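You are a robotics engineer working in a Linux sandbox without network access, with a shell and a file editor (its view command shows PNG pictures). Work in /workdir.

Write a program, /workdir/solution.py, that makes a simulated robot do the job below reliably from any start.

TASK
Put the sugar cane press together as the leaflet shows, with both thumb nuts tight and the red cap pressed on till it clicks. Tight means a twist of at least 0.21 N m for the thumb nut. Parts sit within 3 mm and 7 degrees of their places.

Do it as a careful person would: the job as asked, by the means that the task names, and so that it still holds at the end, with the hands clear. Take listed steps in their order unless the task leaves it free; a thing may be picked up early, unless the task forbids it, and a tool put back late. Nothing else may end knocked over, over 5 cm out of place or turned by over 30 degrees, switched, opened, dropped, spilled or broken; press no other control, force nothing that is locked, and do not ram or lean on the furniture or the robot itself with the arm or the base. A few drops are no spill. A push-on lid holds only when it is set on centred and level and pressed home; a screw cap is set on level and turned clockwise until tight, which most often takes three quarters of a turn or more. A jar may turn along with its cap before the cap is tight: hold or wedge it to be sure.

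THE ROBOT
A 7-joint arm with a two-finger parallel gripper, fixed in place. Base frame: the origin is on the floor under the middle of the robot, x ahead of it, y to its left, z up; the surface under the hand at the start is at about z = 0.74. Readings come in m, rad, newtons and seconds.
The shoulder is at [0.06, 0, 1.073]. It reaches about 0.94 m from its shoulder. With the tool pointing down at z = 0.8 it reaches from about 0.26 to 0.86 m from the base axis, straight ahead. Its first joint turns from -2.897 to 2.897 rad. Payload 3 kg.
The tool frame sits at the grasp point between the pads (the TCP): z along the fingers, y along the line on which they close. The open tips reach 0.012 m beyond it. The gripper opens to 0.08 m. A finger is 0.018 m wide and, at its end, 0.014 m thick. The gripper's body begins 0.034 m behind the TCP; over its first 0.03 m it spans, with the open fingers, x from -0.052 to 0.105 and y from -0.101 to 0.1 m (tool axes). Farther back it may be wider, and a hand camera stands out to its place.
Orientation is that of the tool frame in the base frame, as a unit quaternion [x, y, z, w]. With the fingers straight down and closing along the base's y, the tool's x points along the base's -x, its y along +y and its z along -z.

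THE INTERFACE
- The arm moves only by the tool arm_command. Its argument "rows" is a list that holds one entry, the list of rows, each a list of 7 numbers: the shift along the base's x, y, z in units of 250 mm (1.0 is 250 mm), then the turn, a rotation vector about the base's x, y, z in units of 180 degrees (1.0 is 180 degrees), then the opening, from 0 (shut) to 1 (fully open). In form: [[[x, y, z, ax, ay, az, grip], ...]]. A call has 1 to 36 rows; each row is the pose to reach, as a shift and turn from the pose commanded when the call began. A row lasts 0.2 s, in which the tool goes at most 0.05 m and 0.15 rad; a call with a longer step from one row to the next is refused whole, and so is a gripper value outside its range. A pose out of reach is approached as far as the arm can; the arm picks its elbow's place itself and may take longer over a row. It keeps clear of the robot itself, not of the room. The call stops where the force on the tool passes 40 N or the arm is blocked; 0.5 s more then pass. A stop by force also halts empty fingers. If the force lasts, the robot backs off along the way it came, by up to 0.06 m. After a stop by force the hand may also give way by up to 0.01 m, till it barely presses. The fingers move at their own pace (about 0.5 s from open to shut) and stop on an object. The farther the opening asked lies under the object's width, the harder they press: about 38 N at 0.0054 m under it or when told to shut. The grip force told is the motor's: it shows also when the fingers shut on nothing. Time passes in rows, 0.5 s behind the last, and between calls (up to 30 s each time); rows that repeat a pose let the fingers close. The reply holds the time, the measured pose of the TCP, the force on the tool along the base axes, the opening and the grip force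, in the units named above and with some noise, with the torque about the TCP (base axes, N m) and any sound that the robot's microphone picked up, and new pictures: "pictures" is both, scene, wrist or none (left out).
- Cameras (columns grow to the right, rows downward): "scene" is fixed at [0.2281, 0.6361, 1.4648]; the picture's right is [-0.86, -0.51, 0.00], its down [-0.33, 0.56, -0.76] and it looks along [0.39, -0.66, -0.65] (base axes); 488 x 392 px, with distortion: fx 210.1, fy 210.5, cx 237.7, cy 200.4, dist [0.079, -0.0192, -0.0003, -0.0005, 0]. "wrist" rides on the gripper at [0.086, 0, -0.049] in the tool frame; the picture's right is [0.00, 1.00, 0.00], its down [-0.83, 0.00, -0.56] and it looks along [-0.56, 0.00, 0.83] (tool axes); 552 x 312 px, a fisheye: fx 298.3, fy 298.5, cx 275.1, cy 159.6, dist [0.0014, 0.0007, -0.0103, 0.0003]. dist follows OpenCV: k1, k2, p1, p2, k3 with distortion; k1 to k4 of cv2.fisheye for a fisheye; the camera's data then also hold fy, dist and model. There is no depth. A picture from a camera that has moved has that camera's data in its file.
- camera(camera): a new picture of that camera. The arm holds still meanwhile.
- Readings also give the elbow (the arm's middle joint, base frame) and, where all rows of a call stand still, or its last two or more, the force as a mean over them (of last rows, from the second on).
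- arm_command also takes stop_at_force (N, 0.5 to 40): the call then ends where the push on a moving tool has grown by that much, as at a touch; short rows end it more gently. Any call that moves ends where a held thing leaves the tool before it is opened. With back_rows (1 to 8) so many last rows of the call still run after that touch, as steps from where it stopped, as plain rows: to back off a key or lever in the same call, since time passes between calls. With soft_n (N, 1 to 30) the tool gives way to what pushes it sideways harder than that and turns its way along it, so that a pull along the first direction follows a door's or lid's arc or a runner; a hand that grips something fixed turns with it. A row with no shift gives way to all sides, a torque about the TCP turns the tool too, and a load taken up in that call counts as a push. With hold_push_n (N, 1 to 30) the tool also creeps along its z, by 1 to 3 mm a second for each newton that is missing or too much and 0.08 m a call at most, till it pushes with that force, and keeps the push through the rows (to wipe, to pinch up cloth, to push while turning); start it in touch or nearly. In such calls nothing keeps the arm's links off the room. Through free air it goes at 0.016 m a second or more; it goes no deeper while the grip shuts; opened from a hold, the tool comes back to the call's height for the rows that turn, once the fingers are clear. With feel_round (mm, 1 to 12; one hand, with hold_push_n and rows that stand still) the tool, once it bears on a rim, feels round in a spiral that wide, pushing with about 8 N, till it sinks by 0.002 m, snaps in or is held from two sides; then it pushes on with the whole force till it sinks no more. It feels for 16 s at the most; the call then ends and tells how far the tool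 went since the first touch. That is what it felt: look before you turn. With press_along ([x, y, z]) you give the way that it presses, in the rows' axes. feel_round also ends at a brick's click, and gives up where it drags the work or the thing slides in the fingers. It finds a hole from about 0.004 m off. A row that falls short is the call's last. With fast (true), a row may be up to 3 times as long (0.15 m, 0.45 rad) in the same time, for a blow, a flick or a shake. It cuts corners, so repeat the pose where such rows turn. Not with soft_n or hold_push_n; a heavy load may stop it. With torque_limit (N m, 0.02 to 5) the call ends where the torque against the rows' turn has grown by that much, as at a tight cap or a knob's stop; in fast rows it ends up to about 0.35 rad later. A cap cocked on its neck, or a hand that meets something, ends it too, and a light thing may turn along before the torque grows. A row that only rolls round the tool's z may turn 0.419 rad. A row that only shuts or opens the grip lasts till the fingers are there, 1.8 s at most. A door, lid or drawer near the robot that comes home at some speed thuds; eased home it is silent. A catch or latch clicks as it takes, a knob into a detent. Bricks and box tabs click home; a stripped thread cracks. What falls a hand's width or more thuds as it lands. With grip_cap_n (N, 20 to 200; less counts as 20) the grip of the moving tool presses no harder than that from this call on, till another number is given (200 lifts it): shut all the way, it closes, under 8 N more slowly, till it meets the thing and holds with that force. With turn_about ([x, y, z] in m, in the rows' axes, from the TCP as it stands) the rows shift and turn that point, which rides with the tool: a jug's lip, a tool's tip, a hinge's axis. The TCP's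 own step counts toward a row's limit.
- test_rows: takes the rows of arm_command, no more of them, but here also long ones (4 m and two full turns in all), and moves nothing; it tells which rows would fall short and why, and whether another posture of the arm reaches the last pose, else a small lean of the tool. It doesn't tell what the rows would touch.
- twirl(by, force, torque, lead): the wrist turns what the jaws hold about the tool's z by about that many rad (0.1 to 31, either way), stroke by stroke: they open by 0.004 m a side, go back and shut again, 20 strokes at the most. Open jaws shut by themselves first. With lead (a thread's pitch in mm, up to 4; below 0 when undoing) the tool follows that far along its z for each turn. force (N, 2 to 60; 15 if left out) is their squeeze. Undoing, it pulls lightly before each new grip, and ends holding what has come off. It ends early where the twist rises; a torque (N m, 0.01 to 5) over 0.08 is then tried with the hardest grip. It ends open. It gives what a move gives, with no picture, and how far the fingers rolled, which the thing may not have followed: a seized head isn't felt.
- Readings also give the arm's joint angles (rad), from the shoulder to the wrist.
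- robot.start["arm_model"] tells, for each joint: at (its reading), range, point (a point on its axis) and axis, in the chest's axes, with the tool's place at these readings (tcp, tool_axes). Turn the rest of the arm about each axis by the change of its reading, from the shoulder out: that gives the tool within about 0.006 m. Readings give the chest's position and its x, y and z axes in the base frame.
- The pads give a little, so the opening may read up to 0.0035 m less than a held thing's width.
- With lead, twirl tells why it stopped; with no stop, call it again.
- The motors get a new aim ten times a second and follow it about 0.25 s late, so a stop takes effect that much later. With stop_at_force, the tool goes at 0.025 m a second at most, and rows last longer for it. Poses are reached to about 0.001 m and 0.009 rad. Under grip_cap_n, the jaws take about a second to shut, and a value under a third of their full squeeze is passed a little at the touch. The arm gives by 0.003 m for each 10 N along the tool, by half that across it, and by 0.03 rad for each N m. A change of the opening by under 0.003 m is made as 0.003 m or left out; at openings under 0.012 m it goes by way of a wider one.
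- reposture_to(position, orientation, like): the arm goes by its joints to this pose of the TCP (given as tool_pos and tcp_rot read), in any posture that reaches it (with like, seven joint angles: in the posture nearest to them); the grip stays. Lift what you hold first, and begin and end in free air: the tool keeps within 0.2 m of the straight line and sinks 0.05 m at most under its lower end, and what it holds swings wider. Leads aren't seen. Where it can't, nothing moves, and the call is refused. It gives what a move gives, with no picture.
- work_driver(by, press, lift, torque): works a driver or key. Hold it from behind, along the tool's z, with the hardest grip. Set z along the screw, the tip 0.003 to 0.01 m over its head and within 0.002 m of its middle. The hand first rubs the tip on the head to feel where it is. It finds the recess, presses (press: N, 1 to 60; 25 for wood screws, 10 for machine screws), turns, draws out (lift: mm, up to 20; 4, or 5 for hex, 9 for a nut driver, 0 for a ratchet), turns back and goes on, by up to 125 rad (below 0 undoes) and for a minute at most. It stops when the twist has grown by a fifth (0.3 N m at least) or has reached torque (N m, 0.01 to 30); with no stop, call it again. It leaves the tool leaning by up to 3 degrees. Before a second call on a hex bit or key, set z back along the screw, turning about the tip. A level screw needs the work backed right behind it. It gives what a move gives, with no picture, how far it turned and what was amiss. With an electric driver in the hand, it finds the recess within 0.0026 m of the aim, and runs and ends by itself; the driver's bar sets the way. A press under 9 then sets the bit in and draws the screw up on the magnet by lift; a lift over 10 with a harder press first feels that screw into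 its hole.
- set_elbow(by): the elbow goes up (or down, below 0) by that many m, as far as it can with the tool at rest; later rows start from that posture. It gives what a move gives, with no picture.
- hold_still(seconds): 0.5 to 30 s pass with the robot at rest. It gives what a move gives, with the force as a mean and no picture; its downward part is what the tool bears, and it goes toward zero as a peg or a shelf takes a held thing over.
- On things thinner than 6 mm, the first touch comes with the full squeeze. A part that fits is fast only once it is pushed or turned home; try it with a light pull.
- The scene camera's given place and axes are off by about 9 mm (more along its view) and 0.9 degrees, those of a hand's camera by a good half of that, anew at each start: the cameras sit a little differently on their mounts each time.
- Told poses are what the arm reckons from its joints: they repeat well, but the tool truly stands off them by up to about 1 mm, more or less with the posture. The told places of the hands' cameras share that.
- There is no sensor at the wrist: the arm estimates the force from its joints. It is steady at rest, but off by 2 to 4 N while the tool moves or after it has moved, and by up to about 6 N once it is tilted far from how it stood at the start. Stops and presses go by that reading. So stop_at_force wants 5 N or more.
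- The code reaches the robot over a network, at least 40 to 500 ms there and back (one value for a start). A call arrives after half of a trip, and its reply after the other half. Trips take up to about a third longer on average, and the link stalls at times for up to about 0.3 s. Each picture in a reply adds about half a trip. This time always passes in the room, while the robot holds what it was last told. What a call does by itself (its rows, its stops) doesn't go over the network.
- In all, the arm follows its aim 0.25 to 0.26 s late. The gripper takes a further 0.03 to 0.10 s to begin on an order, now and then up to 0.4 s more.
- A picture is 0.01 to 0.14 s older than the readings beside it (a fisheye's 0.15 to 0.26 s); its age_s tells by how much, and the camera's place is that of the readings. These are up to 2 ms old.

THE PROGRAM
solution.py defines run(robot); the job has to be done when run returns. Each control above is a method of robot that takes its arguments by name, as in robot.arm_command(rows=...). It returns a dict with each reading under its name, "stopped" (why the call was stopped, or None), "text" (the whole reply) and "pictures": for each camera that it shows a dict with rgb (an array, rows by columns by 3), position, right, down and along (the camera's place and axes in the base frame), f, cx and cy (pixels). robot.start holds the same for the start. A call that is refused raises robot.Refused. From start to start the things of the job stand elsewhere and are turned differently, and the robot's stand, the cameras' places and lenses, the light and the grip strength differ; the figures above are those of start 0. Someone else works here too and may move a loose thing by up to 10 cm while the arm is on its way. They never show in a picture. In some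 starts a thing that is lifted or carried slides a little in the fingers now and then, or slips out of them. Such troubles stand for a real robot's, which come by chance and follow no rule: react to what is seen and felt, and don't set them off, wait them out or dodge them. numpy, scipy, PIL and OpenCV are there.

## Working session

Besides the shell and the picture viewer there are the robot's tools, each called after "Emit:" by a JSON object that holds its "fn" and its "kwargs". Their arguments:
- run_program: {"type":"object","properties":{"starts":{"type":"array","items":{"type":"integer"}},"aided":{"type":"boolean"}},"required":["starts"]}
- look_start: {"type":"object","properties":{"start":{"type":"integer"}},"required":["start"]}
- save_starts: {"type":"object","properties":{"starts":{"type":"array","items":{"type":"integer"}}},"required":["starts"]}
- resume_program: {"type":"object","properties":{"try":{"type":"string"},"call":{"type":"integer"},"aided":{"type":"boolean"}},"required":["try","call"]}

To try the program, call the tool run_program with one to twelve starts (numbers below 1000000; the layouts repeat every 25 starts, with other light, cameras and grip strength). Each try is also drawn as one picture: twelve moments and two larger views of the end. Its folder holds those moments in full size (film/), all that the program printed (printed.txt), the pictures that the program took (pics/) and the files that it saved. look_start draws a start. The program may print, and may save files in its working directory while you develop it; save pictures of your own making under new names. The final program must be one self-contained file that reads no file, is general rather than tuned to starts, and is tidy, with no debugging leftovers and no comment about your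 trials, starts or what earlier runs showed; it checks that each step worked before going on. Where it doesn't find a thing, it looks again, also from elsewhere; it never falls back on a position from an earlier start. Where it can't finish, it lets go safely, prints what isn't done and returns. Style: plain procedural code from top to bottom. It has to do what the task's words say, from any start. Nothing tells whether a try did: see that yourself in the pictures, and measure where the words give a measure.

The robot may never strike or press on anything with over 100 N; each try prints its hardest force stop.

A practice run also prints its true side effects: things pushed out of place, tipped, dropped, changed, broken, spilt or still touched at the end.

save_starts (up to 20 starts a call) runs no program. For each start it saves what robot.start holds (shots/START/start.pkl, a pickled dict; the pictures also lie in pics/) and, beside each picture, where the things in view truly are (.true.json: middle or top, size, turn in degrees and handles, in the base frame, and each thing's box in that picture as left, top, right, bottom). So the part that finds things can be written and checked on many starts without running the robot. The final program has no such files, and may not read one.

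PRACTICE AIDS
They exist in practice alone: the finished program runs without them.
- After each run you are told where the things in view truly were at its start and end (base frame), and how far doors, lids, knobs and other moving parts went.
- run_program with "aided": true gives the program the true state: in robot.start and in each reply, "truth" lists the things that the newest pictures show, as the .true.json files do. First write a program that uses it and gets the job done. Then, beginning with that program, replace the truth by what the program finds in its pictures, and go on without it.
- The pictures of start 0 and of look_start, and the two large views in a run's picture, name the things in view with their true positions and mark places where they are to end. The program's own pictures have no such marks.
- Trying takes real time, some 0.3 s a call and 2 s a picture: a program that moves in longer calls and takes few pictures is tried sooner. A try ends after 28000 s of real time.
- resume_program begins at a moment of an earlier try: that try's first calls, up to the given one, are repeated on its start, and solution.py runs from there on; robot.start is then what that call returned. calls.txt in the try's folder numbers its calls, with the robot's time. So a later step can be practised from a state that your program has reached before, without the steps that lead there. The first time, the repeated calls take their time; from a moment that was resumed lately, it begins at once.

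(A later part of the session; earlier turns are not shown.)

```bash
cd /workdir && cat src/g_handle.py
```

```text
# ---------------------------------------------------------------- choosing a grip
# In millimetres and degrees. Width: between the pads. Pads: the height of their middle on the part, for an
# upright and for a leaning hand. Turns: the hand's headings to the part. Shifts: places along the part.
# Back: how far the hand stays back. The first grip of a part is the one that it is seated with; the others serve to move it.

ROUND = range(0, 360, 10)
SQUARE = range(0, 360, 90)
ROLLER_BODY = dict(width=44, pads=(50, 50), turns=ROUND)
GRIPS = {
    "bush": [dict(width=28, pads=(19.5, 16), turns=ROUND), dict(width=28, pads=(17, 17), turns=ROUND, back=8)],
    "short roller": [dict(width=8, pads=(105, 108), turns=SQUARE), ROLLER_BODY],
    "drive roller": [dict(width=8, pads=(111, 114), turns=SQUARE), ROLLER_BODY],
    "sleeve": [dict(width=22, pads=(69.5, 62), turns=ROUND)],
    "plate": [dict(width=40, pads=(10.3, 10), turns=(0, 180), shifts=(0, -15, 15, -40, 40))],
    "nut": [dict(width=30, pads=(10.8, 10), turns=ROUND), dict(width=30, pads=(10, 10), turns=ROUND, back=5)],
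    "gear": [dict(width=24, pads=(22, 25.5), turns=ROUND), dict(width=55, pads=(7, 6), turns=range(0, 360, 30))],
    "crank": [dict(width=24, pads=(10.3, 10), turns=(0, -12, 12, -24, 24, 180)),
              dict(width=18, pads=(52, 50), turns=ROUND, shifts=(85,))],
    "cap": [dict(width=22, pads=(10.3, 9), turns=ROUND), dict(width=22, pads=(10, 10), turns=ROUND, back=5)],
}
# The turn after which a part fits its seat again, and the tilt from which it rights itself when let go.
ALIKE = {"short roller": 90, "drive roller": 90, "gear": 90, "plate": 180, "crank": 360}
RIGHTS = {"short roller": 3, "drive roller": 3, "sleeve": 6, "plate": 11, "crank": 6}
LEANS = range(-55, 56, 5)
PAD = 3.4 * MM
MARGIN = 7 * MM


def strain(tool, opening, others, own):
    """How awkward a pose is, by what is near the hand and by the arm's limits; infinite where it won't do."""
    reach, roll = spare_reach(tool), spare_roll(tool)
    if min(reach, roll) < 0 or lowest(HAND, tool) < 2 * MM:
        return np.inf
    gaps = np.r_[box_gaps(finger_boxes(opening), tool, others), body_gaps(tool, np.vstack([others, own]))]
    if gaps.min() < 0.9 * MM:
        return np.inf
    return (np.log1p(np.exp(-gaps / (5 * MM)).sum()) + 2 * np.exp(-gaps.min() / (2 * MM))
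            + 1.5 * (tool[2, 2] > -0.999) + 5 * (1 + tool[2, 2])
            + 25 * max(0, 0.25 + forearm_of(tool, 1)[:3, 2] @ tool[:3, 2]) + 3 * np.exp(-reach / 0.012)
            + np.exp(-roll / 0.2) + (abs(roll_of(tool)) / np.pi) ** 4)


def near(points, pose):
    return points[np.linalg.norm(points[:, :2] - pose[:2, 3], axis=1) < 0.35]


def ways_to_take(thing, leans=LEANS, grips=None, without=()):
    """The ways to grip the part where it rests, as (strain, tool in the part's frame, grip), easiest first."""
    pose, own, ways = thing["pose"], points_of(thing), []
    others = near(obstacles(thing, *without), pose)
    for grip in GRIPS[thing["kind"]][:grips]:
        width, shifts = grip["width"] * MM, grip.get("shifts", (0,))
        for lean, shift, turn in product(leans, shifts, grip["turns"]):
            across = pose @ pose_of(yaw=turn * DEG)
            if abs(across[2, 1]) < 0.1:
                point = carry(pose, (shift * MM, 0, grip["pads"][lean != 0 or not upright(thing)] * MM))
                tool = hand_at(point, heading_of(across), lean * DEG) @ pose_of(z=-PAD - grip.get("back", 0) * MM)
                low = TABLE + lowest(finger_boxes(width), tool) - own[:, 2].min()
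                tool = shifted(tool, UP * max(0, 1.3 * MM - low))
                extra = abs(shift - shifts[0]) / 8 + (grip is not GRIPS[thing["kind"]][0])
                ways.append((strain(tool, width + 2 * MARGIN, others, own) + extra, inverse(pose) @ tool, grip))
    return sorted((way for way in ways if way[0] < np.inf), key=lambda way: way[0])


def best_plan(thing, ways, places_for, will_do=lambda place: True):
    """The easiest pair of a way to grip the part and a place for it, as (hand, grip, place); or None."""
    skin, others, known, plans = SHAPES[thing["kind"]]["skin"], obstacles(thing), {}, []
    for take, hand, grip in ways:
        for extra, place in places_for(hand):
            key = (np.round(place @ hand, 4) + 0.0).tobytes()
            if key not in known:
                known[key] = strain(place @ hand, grip["width"] * MM + MARGIN, near(others, place), carry(place, skin))
            plans.append((take + extra + known[key], hand, grip, place))
    plans = sorted((plan for plan in plans if plan[0] < np.inf), key=lambda plan: plan[0])
    return next((plan[1:] for plan in plans[:25] if will_do(plan[3])), None)


def seating_ways(thing, without=()):
    """A standing part goes in from straight above; a roller also from a leaning grip."""
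    roller = "roller" in thing["kind"]
    ways = ways_to_take(thing, LEANS if roller else [0], 1, without) if roller or upright(thing) else []
    return [way for way in ways if way[1][2, 2] < -0.55]


def plan_seating(thing, seat):
    """A roller may also go in turned the wrong way, as it can be turned in its bush afterwards."""
    alike = ALIKE.get(thing["kind"], 10)
    places = [(3 * (spin % alike > 0), state["base"]["pose"] @ seat @ pose_of(yaw=spin * DEG))
              for spin in range(0, 360, 15 if "roller" in thing["kind"] else alike)]
    return best_plan(thing, seating_ways(thing), lambda hand: places)


def free_spots(thing, away_from):
    """A few bare places on the bench in easy reach, the roomiest and nearest to the thing first."""
    grid, bare = state["bench"]
    usable = (np.abs(np.linalg.norm(grid, axis=2) - 0.61) < 0.16) & (bare > 0.03)
    spots, points = grid[usable], obstacles(thing)[::3]
    size = np.hypot(*(points_of(thing) - middle_of(thing))[:, :2].T).max()
    room = np.array([(np.linalg.norm(points[:, :2] - spot, axis=1) - 0.4 * (points[:, 2] - TABLE)).min() for spot in spots])
    room = np.minimum(room, 2 * bare[usable]) - size
    merit = np.minimum(room, 0.08) - 0.15 * np.linalg.norm(spots - middle_of(thing)[:2], axis=1)
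    merit[room < 0.025] = -np.inf
    if away_from:
        merit[np.linalg.norm(spots - middle_of(away_from)[:2], axis=1) < 0.2] = -np.inf
    for _ in range(5):
        if merit.max() > -np.inf:
            spot = spots[merit.argmax()]
            merit[np.linalg.norm(spots - spot, axis=1) < 0.1] = -np.inf
            yield spot


def at_rest(kind, place):
    """How a part that is let go in this pose comes to rest."""
    if place[2, 2] > 0.7:
        return pose_of(*place[:2, 3], TABLE, yaw_of(place))
    return resting(kind, LYING, pose_of(*carry(place, SHAPES[kind]["middle"])[:2], TABLE, azimuth(place[:2, 2])))


def plan_setting_down(thing, ways, away_from=None):
    """Puts the part on a free spot where it can be taken again: standing, or failing that on its side."""
    kind, form = thing["kind"], SHAPES[thing["kind"]]

    def places_for(hand):
        for lean in LEANS:
            pose = hand_at((0, 0, 0), 0, lean * DEG) @ inverse(hand)
            off = abs(np.arccos(np.clip(pose[2, 2], -1, 1)) / DEG - tilt)
            if off < (11 if tilt else RIGHTS.get(kind, 21)) and (off < 3 or hand[2, 2] > -0.6):
                pose = shifted(pose, -np.r_[carry(pose, form["middle"])[:2], carry(pose, form["skin"])[:, 2].min()])
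                yield from ((off / 4, pose_of(*spot, TABLE, turn * DEG) @ pose) for turn in range(0, 360, 30))

    def will_do(place):
        placed = {"kind": kind, "pose": at_rest(kind, place)}
        if not tilt:
            return seating_ways(placed, [thing])
        return any(way[1][2, 2] < -0.55 for way in ways_to_take(placed, without=[thing]))

    for tilt in (0,) if upright(thing) else (90,) if "roller" in kind else (0, 90):
        for spot in free_spots(thing, away_from):
            plan = best_plan(thing, ways[:60], places_for, will_do)
            if plan:
                return plan
    return None


# ---------------------------------------------------------------- picking up and setting down

def refine(thing, views):
    """Fits a part's place in close pictures; tells whether the newest one shows it there."""
    trial = fit_resting({**thing}, views, (6, 4, 2.5, 1.5), neighbours(thing))
    if thing["kind"] in SQUARES and upright(thing):
        find_square(trial, views, neighbours(thing))
    fit_resting(trial, views, (2.5, 1.5, 1.5), neighbours(thing))
    there = agreement(SHAPES[thing["kind"]], trial["pose"], views[-1:], forms_of(neighbours(thing))) > THERE
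    if there:
        thing.update(trial)
    return there


def inspect(thing):
    """A close look at a part from the side that it is likely to be taken from."""
    point, ways = middle_of(thing), ways_to_take(thing, [0], 1)
    heading = heading_of(thing["pose"] @ ways[0][1]) if ways and thing["kind"] in ("plate", "crank") else azimuth(point)
    state["grip"] = OPEN
    thing["views"] = [look_at(point, heading, 0.18 + (point[2] - TABLE))]
    if not refine(thing, thing["views"]):
        forget(thing)
        raise Trouble(f"the {thing['kind']} is not where it was", point)


def grasp(thing, hand, grip):
    """Looks at the part once more on the way down and grips it."""
    kind, width, thing["grip"] = thing["kind"], grip["width"] * MM, grip
    goal, own = thing["pose"] @ hand, points_of(thing)
    top = own[np.linalg.norm(own[:, :2] - goal[:2, 3], axis=1) < 0.03, 2].max()
    over = max(top - TABLE - lowest(finger_boxes(width), goal), 0.012)
    state["grip"] = OPEN
    travel(in_the_clear(goal @ pose_of(z=-(over + 0.025) / -goal[2, 2])))
    before = {**thing}
    if not refine(thing, thing["views"] + [look()]) or gap(before["pose"], thing["pose"]) > 6 * MM:
        forget(thing)
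        raise Trouble(f"the {kind} is not where it was", middle_of(thing))
    goal = thing["pose"] @ hand
    if grip["turns"] is ROUND and upright(thing):
        goal = hand_at(goal[:3, 3], heading_of(before["pose"] @ hand)) @ turned(tilt_of(goal))
    state["grip"] = width + 2 * MARGIN
    settle(shifted(goal, UP * (over + 0.006)))
    move(goal, step=0.01, stop_at_force=8)
    settle(goal)
    set_grip(0)
    if not holds(thing):
        forget(thing)
        raise Trouble(f"the {kind} is not between the pads", middle_of(thing))
    measure_grip(thing, hand, look())
    state["held"] = thing


def holds(thing):
    return abs(state["width"] + 0.7 * MM - thing["grip"]["width"] * MM) < 2 * MM


def measure_grip(thing, hand, view):
    """How the part sits in the hand: where it was seen, as the pads have centred and squared it."""
    in_hand = inverse(view["tool"]) @ thing["pose"]
    pads = hand @ pose_of(z=PAD)
    thing["pivot"] = pose_of(*pads[:3, 3], heading_of(pads))
    if len(thing["grip"]["turns"]) <= 4:
        in_hand = in_hand @ pose_of(yaw=wrap(heading_of(inverse(in_hand)) - heading_of(hand)))
    in_hand[1, 3] -= (in_hand @ thing["pivot"])[1, 3]
    spin = 0.05 * (thing["kind"] in ("gear", "crank"))
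    pose, _ = fit(SHAPES[thing["kind"]], view["tool"] @ in_hand, [view],
                  (0.1 * MM, 0.3 * MM, 0, 0, 0, spin), pivot=thing["pivot"])
    thing["in hand"] = inverse(view["tool"]) @ pose
    thing["seen"], thing["agree"] = fit_in_hand(thing, view, thing["in hand"])


def fit_in_hand(thing, view, in_hand):
    spin = 0.02 * (thing["kind"] in ("gear", "crank"))
    pose, agree = fit(SHAPES[thing["kind"]], view["tool"] @ in_hand, [view],
                      (0.7 * MM, 0.1 * MM, 2 * MM, 0, 0.03, spin), (5, 3, 2, 1.5), pivot=thing["pivot"])
    return inverse(view["tool"]) @ pose, agree


def measure_held(view):
    """Follows a slide of the part in the fingers by the change in how it shows."""
    thing = state["held"]
    if not holds(thing):
        raise Trouble(f"the {thing['kind']} has left the fingers")
    seen, agree = fit_in_hand(thing, view, thing["seen"])
    if agree < 0.75 * thing["agree"]:
        pivot = thing["pivot"]
        guesses = [thing["seen"] @ pivot @ turned((0, tilt * DEG, 0)) @ pose_of(z=-drop * MM) @ inverse(pivot)
                   for drop, tilt in product((0, 4, 8, 12), (0, -6, 6, -14, 14))]
        seen, agree = max((fit_in_hand(thing, view, guess) for guess in guesses), key=lambda trial: trial[1])
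    points = SHAPES[thing["kind"]]["edges"][:, :3]
    before, after = [project(view, carry(view["tool"] @ pose, points)) for pose in (thing["seen"], seen)]
    if np.linalg.norm(after - before, axis=1)[within(view, before)].mean() > 1.5:
        thing["in hand"] = seen @ inverse(thing["seen"]) @ thing["in hand"]
        thing["seen"], thing["agree"] = seen, agree
    thing["pose"] = view["tool"] @ thing["in hand"]


def let_go(thing, pose):
    set_grip(state["width"] + MARGIN + 2 * MM)
    state["held"], thing["pose"] = None, pose
    clear = points_of(thing)[:, 2].max() - state["tool"][2, 3] + 0.03
    move(within_reach(shifted(state["tool"], UP * max(clear, 0.05))), step=0.015)


def set_down(thing, place):
    travel(within_reach(shifted(place @ inverse(thing["in hand"]), UP * 0.03)))
    measure_held(look())
    goal = place @ inverse(thing["in hand"])
    settle(shifted(goal, UP * 0.012))
    glide([shifted(goal, -UP * 4 * MM)], step=0.004, stop_at_force=5)
    let_go(thing, at_rest(thing["kind"], place))


def move_aside(thing, away_from=None):
    """Takes the part to a free spot, if there is a way."""
    plan = plan_setting_down(thing, ways_to_take(thing), away_from)
    if plan:
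        grasp(thing, *plan[:2])
        set_down(thing, plan[2])
    return bool(plan)


def in_the_way(thing):
    """The loose parts that hinder the easiest grip which this one would offer without them."""
    loose = [other for other in state["things"] if other is not thing and "seat" not in other and other["kind"] in GRIPS]
    for _, hand, grip in ways_to_take(thing, without=loose)[:1]:
        opening, nothing = grip["width"] * MM + 2 * MARGIN, np.zeros((0, 3))
        return [other for other in loose if strain(thing["pose"] @ hand, opening, points_of(other), nothing) == np.inf]
    return []


def fetch(thing, seat):
    """Gets the part into the hand, held so that it can go into its seat; returns the seat as turned."""
    for _ in range(6):
        inspect(thing)
        plan = plan_seating(thing, seat)
        if plan:
            grasp(thing, *plan[:2])
            return inverse(state["base"]["pose"]) @ plan[2]
        if not move_aside(thing) and not any(inspect(other) or move_aside(other, thing) for other in in_the_way(thing)):
            break
    raise Trouble(f"there is no way to take the {thing['kind']}")
```

```bash
cd /workdir && cat src/a_head.py src/e_motion.py src/f_survey.py
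```

```text
"""Assembles the sugar cane press as its leaflet shows.

The hand camera is calibrated on the press base, the bench is surveyed, and each part is
then looked at closely, picked up, measured in the hand and set in its place by touch.
Lengths are in metres unless a table says millimetres; a pose is a 4 x 4 matrix.
"""
from itertools import islice, product

import cv2
import numpy as np
from scipy.optimize import least_squares
from scipy.spatial.transform import Rotation

MM = 0.001
DEG = np.pi / 180
TABLE = 0.74
UP = np.array([0.0, 0.0, 1.0])

state = {}


# ---------------------------------------------------------------- poses

def pose_of(x=0.0, y=0.0, z=0.0, yaw=0.0):
    c, s = np.cos(yaw), np.sin(yaw)
    return np.array([[c, -s, 0, x], [s, c, 0, y], [0, 0, 1, z], [0, 0, 0, 1.0]])


def turned(vector):
    pose = np.eye(4)
    pose[:3, :3] = Rotation.from_rotvec(vector).as_matrix()
    return pose


def shifted(pose, by):
    return pose_of(*by) @ pose


def inverse(pose):
    return np.linalg.inv(pose)


def carry(pose, points):
    return np.asarray(points) @ pose[:3, :3].T + pose[:3, 3]


def yaw_of(pose):
    return np.arctan2(pose[1, 0], pose[0, 0])


def azimuth(point):
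    return np.arctan2(point[1], point[0])


def wrap(angle, period=2 * np.pi):
    return (angle + period / 2) % period - period / 2


def gap(a, b):
    """Level distance between two poses."""
    return np.linalg.norm(a[:2, 3] - b[:2, 3])


def turn_between(a, b):
    return Rotation.from_matrix(b[:3, :3] @ a[:3, :3].T).as_rotvec()


# ---------------------------------------------------------------- the arm's reach and the room it needs

class Trouble(Exception):
    """A step did not work out: why, and perhaps the place to look at."""


OPEN = 0.08
UPPER_ARM, LOWER_ARM = 0.3266, 0.3928
REACH, NEAREST = 0.717, 0.31
# Boxes as least and greatest x, y, z in millimetres: the hand in the tool's axes, the arm at its wrist.
HAND = np.array([(-21, -101, -64, 21, 101, -34), (-29, -101, -104, 29, 101, -64),
                 (-53, -16, -95, -20, 16, -34), (68, -15, -72, 105, 15, -34),
                 (45, -7, -95, 70, 7, -55), (20, -7, -115, 45, 7, -75), (-48, -66, -160, 48, 66, -104)]) * MM
WRIST = np.array([(-50, -82, -58, 135, 82, 55)]) * MM
FOREARM = np.array([(-300, -120, -56, 0, 120, 90)]) * MM


def hand_at(point, heading, lean=0.0):
    """Fingers down, leaning toward the heading, which is the way the hand camera looks."""
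    return pose_of(*point, heading) @ turned((0, np.pi - lean, 0))


def heading_of(tool):
    return np.arctan2(-tool[0, 1], tool[1, 1])


def tilt_of(tool):
    """The tool's turn, in its own axes, away from pointing straight down."""
    return turn_between(np.eye(4), inverse(hand_at((0, 0, 0), heading_of(tool))) @ tool)


def roll_of(tool):
    """How far the last joint is from the middle of its range."""
    return wrap(heading_of(tool) - azimuth(tool[:3, 3] - state["shoulder"]) - 45 * DEG)


def wrist_of(tool):
    """The wrist's frame: x toward the hand's axis, z back along it."""
    axis = tool[:3, 2]
    flange = tool[:3, 3] - 0.207 * axis
    outward = (flange - state["shoulder"]) * (1, 1, 0)
    outward -= axis * (outward @ axis)
    outward /= np.linalg.norm(outward)
    wrist = np.eye(4)
    wrist[:3] = np.c_[outward, np.cross(outward, axis), -axis, flange - 0.088 * outward]
    return wrist


def spare_reach(tool):
    return REACH - np.linalg.norm(wrist_of(tool)[:3, 3] - state["shoulder"])


def spare_roll(tool):
    """A bent arm adds to the last joint's range by swinging its elbow."""
    lean = np.arccos(np.clip(-tool[2, 2], -1, 1))
    return 173 * DEG + 2 * max(spare_reach(tool), 0) - 0.3 * lean - abs(roll_of(tool))


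def within_reach(tool):
    """The pose, moved toward the robot or away from it as far as its reach asks."""
    radius = np.hypot(*tool[:2, 3])
    outward = tool[:3, 3] * (1, 1, 0) / radius
    tool = shifted(tool, outward * max(NEAREST - radius, 0))
    while spare_reach(tool) < 0 and np.hypot(*tool[:2, 3]) > NEAREST:
        tool = shifted(tool, -outward * 2 * MM)
    return tool


def obstacles(*but):
    return np.vstack([np.zeros((0, 3))] + [points_of(thing) for thing in state["things"]
                                          if all(thing is not other for other in but)])


def box_gaps(boxes, pose, points):
    """The distances from the boxes, taken 3 mm wider, to the points within 50 mm and to the bench."""
    least, most = boxes[:, :3] - (3 * MM, 3 * MM, 0), boxes[:, 3:] + (3 * MM, 3 * MM, 0)
    local = carry(inverse(pose), points)
    local = local[((local > least.min(0) - 0.05) & (local < most.max(0) + 0.05)).all(1), None]
    outside = np.maximum(np.maximum(least - local, local - most), 0)
    return np.r_[np.linalg.norm(outside, axis=2).min(1), lowest(boxes, pose)]


def lowest(boxes, pose):
    """The height of the boxes' lowest corner over the bench."""
    return pose[2, 3] - TABLE + np.minimum(boxes[:, :3] * pose[2, :3], boxes[:, 3:] * pose[2, :3]).sum(1).min()


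def finger_boxes(opening):
    boxes = FINGER["boxes"] + np.array([0, opening / 2, 0] * 2)
    return np.vstack([boxes, boxes[:, [0, 4, 2, 3, 1, 5]] * [1, -1, 1, 1, -1, 1]])


def forearm_of(tool, share):
    """The forearm's frame at the wrist, x along it, with the elbow raised by that share of what it can."""
    wrist = wrist_of(tool)[:3, 3]
    way = wrist - state["shoulder"]
    span = np.linalg.norm(way)
    bend = np.arccos(min(1.0, (LOWER_ARM ** 2 + span ** 2 - UPPER_ARM ** 2) / (2 * LOWER_ARM * span)))
    return pose_of(*wrist, azimuth(way)) @ turned((0, share * bend - np.arcsin(way[2] / span), 0))


def body_gaps(tool, points):
    """The gaps round the hand's body, the wrist and the forearm."""
    return np.concatenate([box_gaps(boxes, pose, points) for boxes, pose in
                           ((HAND, tool), (WRIST, wrist_of(tool)), (FOREARM, forearm_of(tool, 0.6)))])


def load():
    """The boxes of the fingers and of what they hold, each with its place in the tool's frame."""
    held = state["held"]
    return [(finger_boxes(max(state["grip"], state["width"])), np.eye(4))] + (
        [(SHAPES[held["kind"]]["boxes"], held["in hand"])] if held else [])


def room_at(tool, points):
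    return min(body_gaps(tool, points).min(), *(box_gaps(boxes, tool @ place, points).min() for boxes, place in load()))


def in_the_clear(tool):
    """The pose, raised and drawn in as far as the things round it ask."""
    points, tool = obstacles(state["held"]), within_reach(tool)
    while room_at(tool, points) < 0.015 and tool[2, 3] < 1.25:
        tool = within_reach(shifted(tool, UP * 0.015))
    return tool


# ---------------------------------------------------------------- moving

def note(reply):
    tool = pose_of(*reply["tool_pos"])
    tool[:3, :3] = Rotation.from_quat(reply["tcp_rot"]).as_matrix()
    state.update(tool=tool, width=reply["gripper_width"], joints=np.array(reply["joint angles"]))
    state["clicked"] |= "snap" in str(reply.get("heard")) or "click" in str(reply.get("heard"))
    return reply


def send(poses, **options):
    now = state["tool"]
    rows = [[*(pose[:3, 3] - now[:3, 3]) / 0.25, *turn_between(now, pose) / np.pi, state["grip"] / OPEN]
            for pose in poses]
    return note(state["robot"].arm_command(rows=[np.array(rows).tolist()], **options))


def between(a, b, step=0.04, turn_step=0.125):
    """Poses on the straight way from a to b."""
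    shift, turn = b[:3, 3] - a[:3, 3], turn_between(a, b)
    count = int(max(np.linalg.norm(shift) / step, np.linalg.norm(turn) / turn_step)) + 1
    poses = [turned(turn * k / count) @ a for k in range(1, count + 1)]
    for k, pose in enumerate(poses, 1):
        pose[:3, 3] = a[:3, 3] + shift * k / count
    return poses


def glide(path, step=0.04, **options):
    """Goes through the poses; returns why it was stopped, or None."""
    rows = [row for a, b in zip([state["tool"], *path], path) for row in between(a, b, step)]
    for first in range(0, len(rows), 22):
        reply = send(rows[first:first + 22], **options)
        if reply["stopped"]:
            return reply["stopped"]
    return None


def move(*path, step=0.04, **options):
    """A move through free air."""
    stopped = glide(path, step, **options)
    if stopped or np.linalg.norm(state["tool"][:3, 3] - path[-1][:3, 3]) > 8 * MM:
        raise Trouble(f"a move fell short ({stopped})")


def rest(**options):
    return send([state["tool"]] * 2, **options)


def settle(goal):
    """Comes down to the pose as closely as the arm can; its joints stick in very small moves."""
    move(goal, goal, step=0.015)
    for _ in range(2):
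        if np.linalg.norm(goal[:2, 3] - state["tool"][:2, 3]) < 0.55 * MM:
            break
        aim = shifted(goal, 0.3 * (state["tool"][:3, 3] - goal[:3, 3]))
        move(shifted(aim, UP * 2 * MM), aim, aim)


def set_grip(opening):
    state["grip"] = min(opening, OPEN)
    rest()


def look():
    reply = rest(pictures="wrist")
    return view_from(reply["pictures"]["wrist"], state["tool"], state["width"])


def sweep(a, b):
    """Poses from a to b that go round the robot and turn the hand through the side that it can."""
    def polar(tool):
        way = tool[:3, 3] - state["shoulder"]
        return np.array([np.hypot(*way[:2]), azimuth(way), way[2], roll_of(tool), *tilt_of(tool)])

    start, end = polar(a), polar(b)
    if abs(start[3]) > 140 * DEG:
        start[3] += 2 * np.pi * round((state["mid roll"] - state["joints"][6] - start[3]) / (2 * np.pi))
    if abs(end[3]) > 172 * DEG and abs(start[3]) > 90 * DEG:
        end[3] = start[3] + wrap(end[3] - start[3])
    stations = [start, end]
    if abs(end[3] - start[3]) > 20 * DEG or abs(end[0] - start[0]) > 0.1:
        stations[1:1] = [station * (1, 1, 1, 1, 0, 0, 0) for station in stations if np.linalg.norm(station[4:]) > 28 * DEG]
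    poses = []
    for start, end in zip(stations, stations[1:]):
        change = end - start
        count = int(max(np.linalg.norm(change[:3] * (1, max(start[0], end[0]), 1)) / 0.038,
                        np.hypot(change[1] + change[3], np.linalg.norm(change[4:])) / 0.12)) + 1
        for k in range(1, count + 1):
            radius, angle, z, roll, *tilt = start + change * k / count
            point = state["shoulder"] + (radius * np.cos(angle), radius * np.sin(angle), z)
            poses.append(hand_at(point, angle + roll + 45 * DEG) @ turned(tilt))
    return poses


def travel(goal):
    """Goes up, across and down to the goal, at the least height that clears everything."""
    start, points = state["tool"], obstacles(state["held"])
    over = 0.04 if state["held"] else 0.16

    def raised(tool, height):
        rise = height - min(lowest(boxes, tool @ place) for boxes, place in load())
        return [within_reach(pose) for pose in between(tool, shifted(tool, UP * rise))] if rise > 0 else []

    in_place = gap(start, goal) < 0.01 and np.linalg.norm(turn_between(start, goal)) < 8 * DEG
    for height in np.arange(over if gap(start, goal) > 0.12 else 0, 0.5, 0.02):
        up, down = [start, *raised(start, height)], [goal, *raised(goal, height)]
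        across = [within_reach(pose) for pose in sweep(up[-1], down[-1])]
        if in_place or all(room_at(pose, points) > 0.013 for pose in [up[-1], *across]):
            break
    move(*up[1:], *up[1:][-1:], *across[:-1], *down[1:][-1:], *down[::-1])


def look_at(point, heading, distance):
    """A picture with the point over its middle, or from as near to that as the arm can go."""
    tool = hand_at((0, 0, 0), heading)
    travel(in_the_clear(shifted(tool, point - carry(tool @ state["camera"], (0, -0.2 * distance, distance)))))
    return look()


# ---------------------------------------------------------------- the survey

COUNTS = {"leaflet": 1, "holder": 1, "drive roller": 1, "short roller": 1, "plate": 1, "crank": 1,
          "gear": 2, "sleeve": 2, "bush": 2, "nut": 2, "cap": 1}
SURE, THERE = 0.42, 0.27
IN_SEAT = (0.5 * MM, 0.5 * MM, 0.5 * MM, 0.005, 0.005, 0.03)


def look_from(angle, radius, z, lean):
    state["grip"] = 0 if state["held"] else OPEN
    move(*sweep(state["tool"], hand_at((radius * np.cos(angle), radius * np.sin(angle), z), angle, lean * DEG)))
    return look()


def look_over(middle, angles=(-44, -22, 0, 22, 44)):
    """Pictures of the near, the middle and the far bench, at angles round the given direction."""
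    rings = [(0.48, 1.08, -26), (0.68, 1.08, -20), (0.68, 1.1, 5)]
    return [look_from(middle + angle * DEG, *ring) for k, angle in enumerate(angles) for ring in rings[::(-1) ** k]]


def look_round(base):
    """Four close pictures of the base, each with the hand turned another way."""
    views = []
    for turn, z, back, side in ((180, 0.2, 0, 0), (90, 0.25, 0.03, 0.08), (0, 0.19, 0.02, -0.04), (-90, 0.21, 0.04, 0.05)):
        heading = azimuth(base[:2, 3]) + turn * DEG
        move(*sweep(state["tool"], hand_at(carry(pose_of(*base[:2, 3], TABLE, heading), (-back, side, z)), heading)))
        views.append(look())
    return views


def look_about(point, distance):
    """Three pictures of a place from different sides."""
    point = np.r_[point[:2], TABLE + 0.02]
    turns = (-45, 0, 45) if np.hypot(*point[:2]) > 0.78 else (-70, 30, 130)
    return [look_at(point, azimuth(point) + turn * DEG, distance) for turn in turns]


def first_survey():
    """Finds the base, calibrates the camera on it, and takes stock of the bench."""
    for lean, angle in product((-26, -12, -20), (0, -35, 35, 70, -70)):
        score, base, _ = spot_base(look_from(angle * DEG, 0.5, 1.1, lean))
        if score < 0.6:
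            continue
        views = look_round(base)
        views += look_over(azimuth(base[:2, 3]))
        base = calibrate(views[::-1])
        if base is not None:
            break
    else:
        raise Trouble("the base is not in sight")
    views = [mounted(view, state["mount"]) for view in views]
    learn_wood(views[:4], base)
    state["base"] = {"kind": "base", "pose": base, "seat": np.eye(4)}
    state["things"] = [state["base"]]
    area = area_of(views, base[:2, 3], 0.64)
    bare = (slice_at(area, 0, "wood") > 0.3).astype(np.uint8)
    state["bench"] = area["grid"][::8, ::8], cv2.distanceTransform(bare, cv2.DIST_L2, 3)[::8, ::8] * CELL
    look_again(take_stock(area))


def missing(kind):
    return COUNTS[kind] - sum(thing["kind"] == kind for thing in state["things"])


def forget(thing):
    state["things"] = [other for other in state["things"] if other is not thing]


def take_stock(area, sure=SURE):
    """Adds the missing things that the area shows; returns the doubtful sightings of those still missing."""
    doubts = []
    for kind in filter(missing, COUNTS):
        for thing in sightings(area, kind, 3 + 2 * missing(kind)):
            if missing(kind) and not clashes(thing, neighbours(thing)):
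                (state["things"] if thing["score"] > sure else doubts).append(thing)
    return [thing for thing in doubts if missing(thing["kind"])]


def in_place(thing, views):
    """Whether the pictures show a fitted part in its seat, or too little of it to tell."""
    form, others = SHAPES[thing["kind"]], forms_of(neighbours(thing))
    seen = sum(len(match_edges(view, form, thing["pose"], 1.5, others)[0]) for view in views)
    return seen < 50 * len(views) or fit(form, thing["pose"], views, IN_SEAT, (2.5, 1.5), others)[1] > THERE


def review(views, centre, half, sure=SURE):
    """Forgets what is no longer in its place in the pictures, and takes stock there."""
    area = area_of(views, centre, half)
    if len(views_of(middle_of(state["base"]), views, 4)) > 1 and not measure_base(views):
        find_base(area)
    for thing in state["things"][:0:-1]:
        shown = views_of(middle_of(thing), views, 4)
        if len(shown) < 2:
            continue
        if "seat" in thing:
            if not in_place(thing, shown):
                forget(thing)
        elif fit_resting({**thing}, shown, (3, 2, 1.5), neighbours(thing))["agree"] < THERE:
            forget(thing)
        elif thing["kind"] != "leaflet":
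            fit_resting(thing, shown, (3, 2, 1.5), neighbours(thing))
    return take_stock(area, sure)


def search(point):
    return review(look_about(point, 0.3), point, 0.22, 0.8 * SURE)


def look_again(doubts, angles=(-66, -50, -33, -11, 11, 33, 50, 66)):
    """While things are missing: closer looks at doubtful sightings, and the whole bench from new places."""
    for last_round in (False, True):
        doubts = sorted(doubts, key=lambda thing: -thing["score"])
        for k, thing in enumerate(doubts[:5]):
            if missing(thing["kind"]) and all(gap(thing["pose"], other["pose"]) > 0.08 for other in doubts[:k]):
                search(middle_of(thing))
        if last_round or not any(map(missing, COUNTS)):
            return
        base = state["base"]["pose"]
        doubts = review(look_over(azimuth(base[:2, 3]), angles), base[:2, 3], 0.75)


def place_base(pose):
    for thing in state["things"]:
        if "seat" in thing:
            thing["pose"] = pose @ thing["seat"]


def measure_base(views):
    """Follows small shifts of the base; tells whether the pictures show it there."""
    base = state["base"]
    others = forms_of(other for other in state["things"] if other is not base)
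    pose, agree = fit(SHAPES["base"], base["pose"], views_of(middle_of(base), views, 4) or views,
                      (0.7 * MM, 0.7 * MM, 0, 0, 0, 0.005), others=others)
    if agree > SURE:
        place_base(pose)
    return agree > THERE


def find_base(area):
    found = sightings(area, "base", 2)
    if found and found[0]["agree"] > THERE:
        place_base(found[0]["pose"])
```

```bash
cd /workdir && cat dbg.py exp.py lg.sh; ps aux | grep python | head
```

```text
# ================= debug
import pickle, time, functools, traceback
np.set_printoptions(suppress=True, precision=1)
BASEKEYS = ('stopped','text','t','tool_pos','tcp_rot','contact_force','torque','gripper_width','grasp_force','joint angles','elbow','chest position','chest axes','pictures','truth','mean force',"joints allow a turn about the tool's z of", "arm_model", "fingers rolled", "strokes", "stops so far")
T0 = time.time()
D = dict(n=0, pic=0, logs=[], t=0)
def lite(t): return {k: (v.copy() if hasattr(v, "copy") else v) for k, v in t.items() if k != "views"}
def log(tag, thing, views=(), txt="", pose=None):
    D["n"] += 1; pose = thing["pose"] if pose is None else pose
    print(D["n"], round(D["t"]), tag, thing["kind"], txt)
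    D["logs"].append(dict(n=D["n"], tag=tag, txt=txt, t=D["t"], tool=state["tool"], kind=thing["kind"], pose=pose.copy(), mount=state["mount"].copy(), thing=lite(thing),
        things=[lite(t) for t in state["things"]], camera=state["camera"], wood=state.get("wood"), views=[{k: v for k, v in w.items() if k not in ("colours", "fingers", "rgb")} for w in views]))
def wrapped(fn):
    def deco(g):
        globals()[fn.__name__] = lambda *a, **k: g(fn, *a, **k)
    return deco
def mm(v): return np.round(np.array(v) * 1000, 1)
def where(t): return f"{mm(middle_of(t) - (0, 0, TABLE))} up {t['pose'][2,2]:.2f} yaw {yaw_of(t['pose'])/DEG:.0f}"
@wrapped(note)
def _(f, reply):
    D["t"] = reply.get("t", 0); D["reply"] = reply
    if reply.get("pictures"): D["pic"] += 1
    for k, v in reply.items():
        if k not in BASEKEYS and not k.startswith("stopped"): print("  *", round(D["t"]), k, v)
    st = reply.get("stopped")
    if st and "as much as was asked" not in st: print("  * stop", round(D["t"]), st[:90], mm(np.array(reply["tool_pos"]) - (0, 0, TABLE)))
    q = reply["joint angles"]
    if max(abs(q[2]), abs(q[4])) > 1.3 and D["t"] > D.get("qt", 0) + 10: D["qt"] = D["t"]; print("  * joints", np.round(q, 1))
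    if "fingers rolled" in reply: print("  twirl", reply["fingers rolled"])
    return f(reply)
@wrapped(look)
def _(f):
    v = f(); v["pic"] = D["pic"] - 1; v["width"] = state["width"]; D["view"] = v; return v
@wrapped(take_stock)
def _(f, area, *a):
    old = list(state["things"]); t0 = time.process_time(); r = f(area, *a)
    if "bench" not in D: D["bench"] = state["bench"]
    log("stock", state["base"], area["views"], f"cpu {time.process_time()-t0:.0f} missing {[k for k in COUNTS if missing(k)]} " + "; ".join(f"{t['kind']} {t['agree']:.2f}" + (" " + where(t) if len(old) > 1 or not upright(t) else "") for t in state["things"] if not any(t is o for o in old))
        + (" DOUBT " + "; ".join(f"{t['kind']} {t['agree']:.2f} {t['score']:.2f} {where(t)}" for t in r[:4]) if r else ""))
    return r
@wrapped(forget)
def _(f, t): print("  forget", t["kind"], where(t)); f(t)
@wrapped(fit_resting)
def _(f, t, *a):
    r = f(t, *a); D["last"] = r; return r
@wrapped(agreement)
def _(f, *a):
    D["ag"] = r = f(*a); return r
@wrapped(refine)
def _(f, t, views):
    p = t["pose"]; r = f(t, views); q = D["last"]
    log("located", q, views, f"{q['agree']:.2f}/{D['ag']:.2f} d {mm((q['pose']-p)[:2,3])} {turn_between(p,q['pose'])[2]/DEG:.0f}"); return r
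@wrapped(measure_grip)
def _(f, t, hand, view):
    f(t, hand, view); log("gripped", t, [view], f"w {state['width']*1000:.1f} lean {tilt_of(state['tool'])[1]/DEG:.0f} {t['agree']:.2f} F {D['reply']['grasp_force']:.0f} at {mm(t['in hand'][:3,3])}", view["tool"] @ t["in hand"])
@wrapped(fit_in_hand)
def _(f, *a):
    r = f(*a); D.setdefault("fits", []).append(r); return r
@wrapped(measure_held)
def _(f, view):
    t = state["held"]; o = t["seen"]; D["fits"] = []; f(view); d, ag = max(D["fits"], key=lambda r: r[1]); pv = t["pivot"]
    log("held", t, [view], f"{ag:.2f} d {mm(((d-o)@pv)[:3,3])} rot {turn_between(o,d)/DEG} {'SLID' if t['seen'] is not o else ''} {'WIDE' if len(D['fits'])>1 else ''}", view["tool"] @ d)
@wrapped(fit)
def _(f, *a, **k):
    r = f(*a, **k); D["fit"] = r; return r
@wrapped(measure_base)
def _(f, views):
    p = state["base"]["pose"]; r = f(views); q, ag = D["fit"]
    log("base", state["base"], views, f"{ag:.2f} d {mm((q-p)[:2,3])} {turn_between(p,q)[2]/DEG:.2f}", q); return r
@wrapped(in_place)
def _(f, t, views):
    D["fit"] = None; r = f(t, views); D.setdefault("ip", []).append(f"{t['kind'][:4]} {D['fit'][1]:.2f}" if D["fit"] else f"{t['kind'][:4]} -")
    if not r: log("absent", t, views, D["ip"][-1])
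    return r
@wrapped(check_press)
def _(f, t):
    D["ip"] = []
    try: f(t)
    finally: log("check", t, [D["view"]], " ".join(D["ip"]))
@wrapped(find_square)
def _(f, t, views, others):
    p = t["pose"]; f(t, views, others)
    if "seat" in t: log("square", t, views, f"{turn_between(p, t['pose'])[2]/DEG:.1f}")
@wrapped(lower)
def _(f, t, *a):
    a0 = inverse(state["base"]["pose"]) @ state["tool"] @ t["in hand"]; r = f(t, *a); P = state["tool"] @ t["in hand"]
    log("down", t, [], f"{r} from {mm(a0[:3,3])} to {mm((inverse(state['base']['pose']) @ P)[:3,3])} lean {tilt_of(state['tool'])[1]/DEG:.0f}", P); return r
@wrapped(set_down)
def _(f, t, place):
    f(t, place); log("set down", t, [], where(t) + f" tilt {np.arccos(min(1,place[2,2]))/DEG:.0f} lean {tilt_of(state['tool'])[1]/DEG:.0f}")
_run = run
def run(robot):
    try: (globals().get("experiment") or _run)(robot)
    except Exception: print(traceback.format_exc()[-1500:]); print("CRASH")
    print("END", round(D["t"]), "cpu", round(time.process_time()))
    if D["logs"]: D["logs"][0]["bench"] = D.get("bench")
    print("real", round(time.time() - T0))
    pickle.dump(D["logs"], open("logs.pkl", "wb")); print("\n" * 1500)

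#!/bin/sh
# lg.sh run [pattern]: brief log
grep -v '^$' runs/$1/printed.txt | grep -Ev "${2:-^zzz}" | cut -c1-${3:-170}
agent     5149  0.0  0.0   4320  2664 ?        S    14:52   0:00 grep python
```

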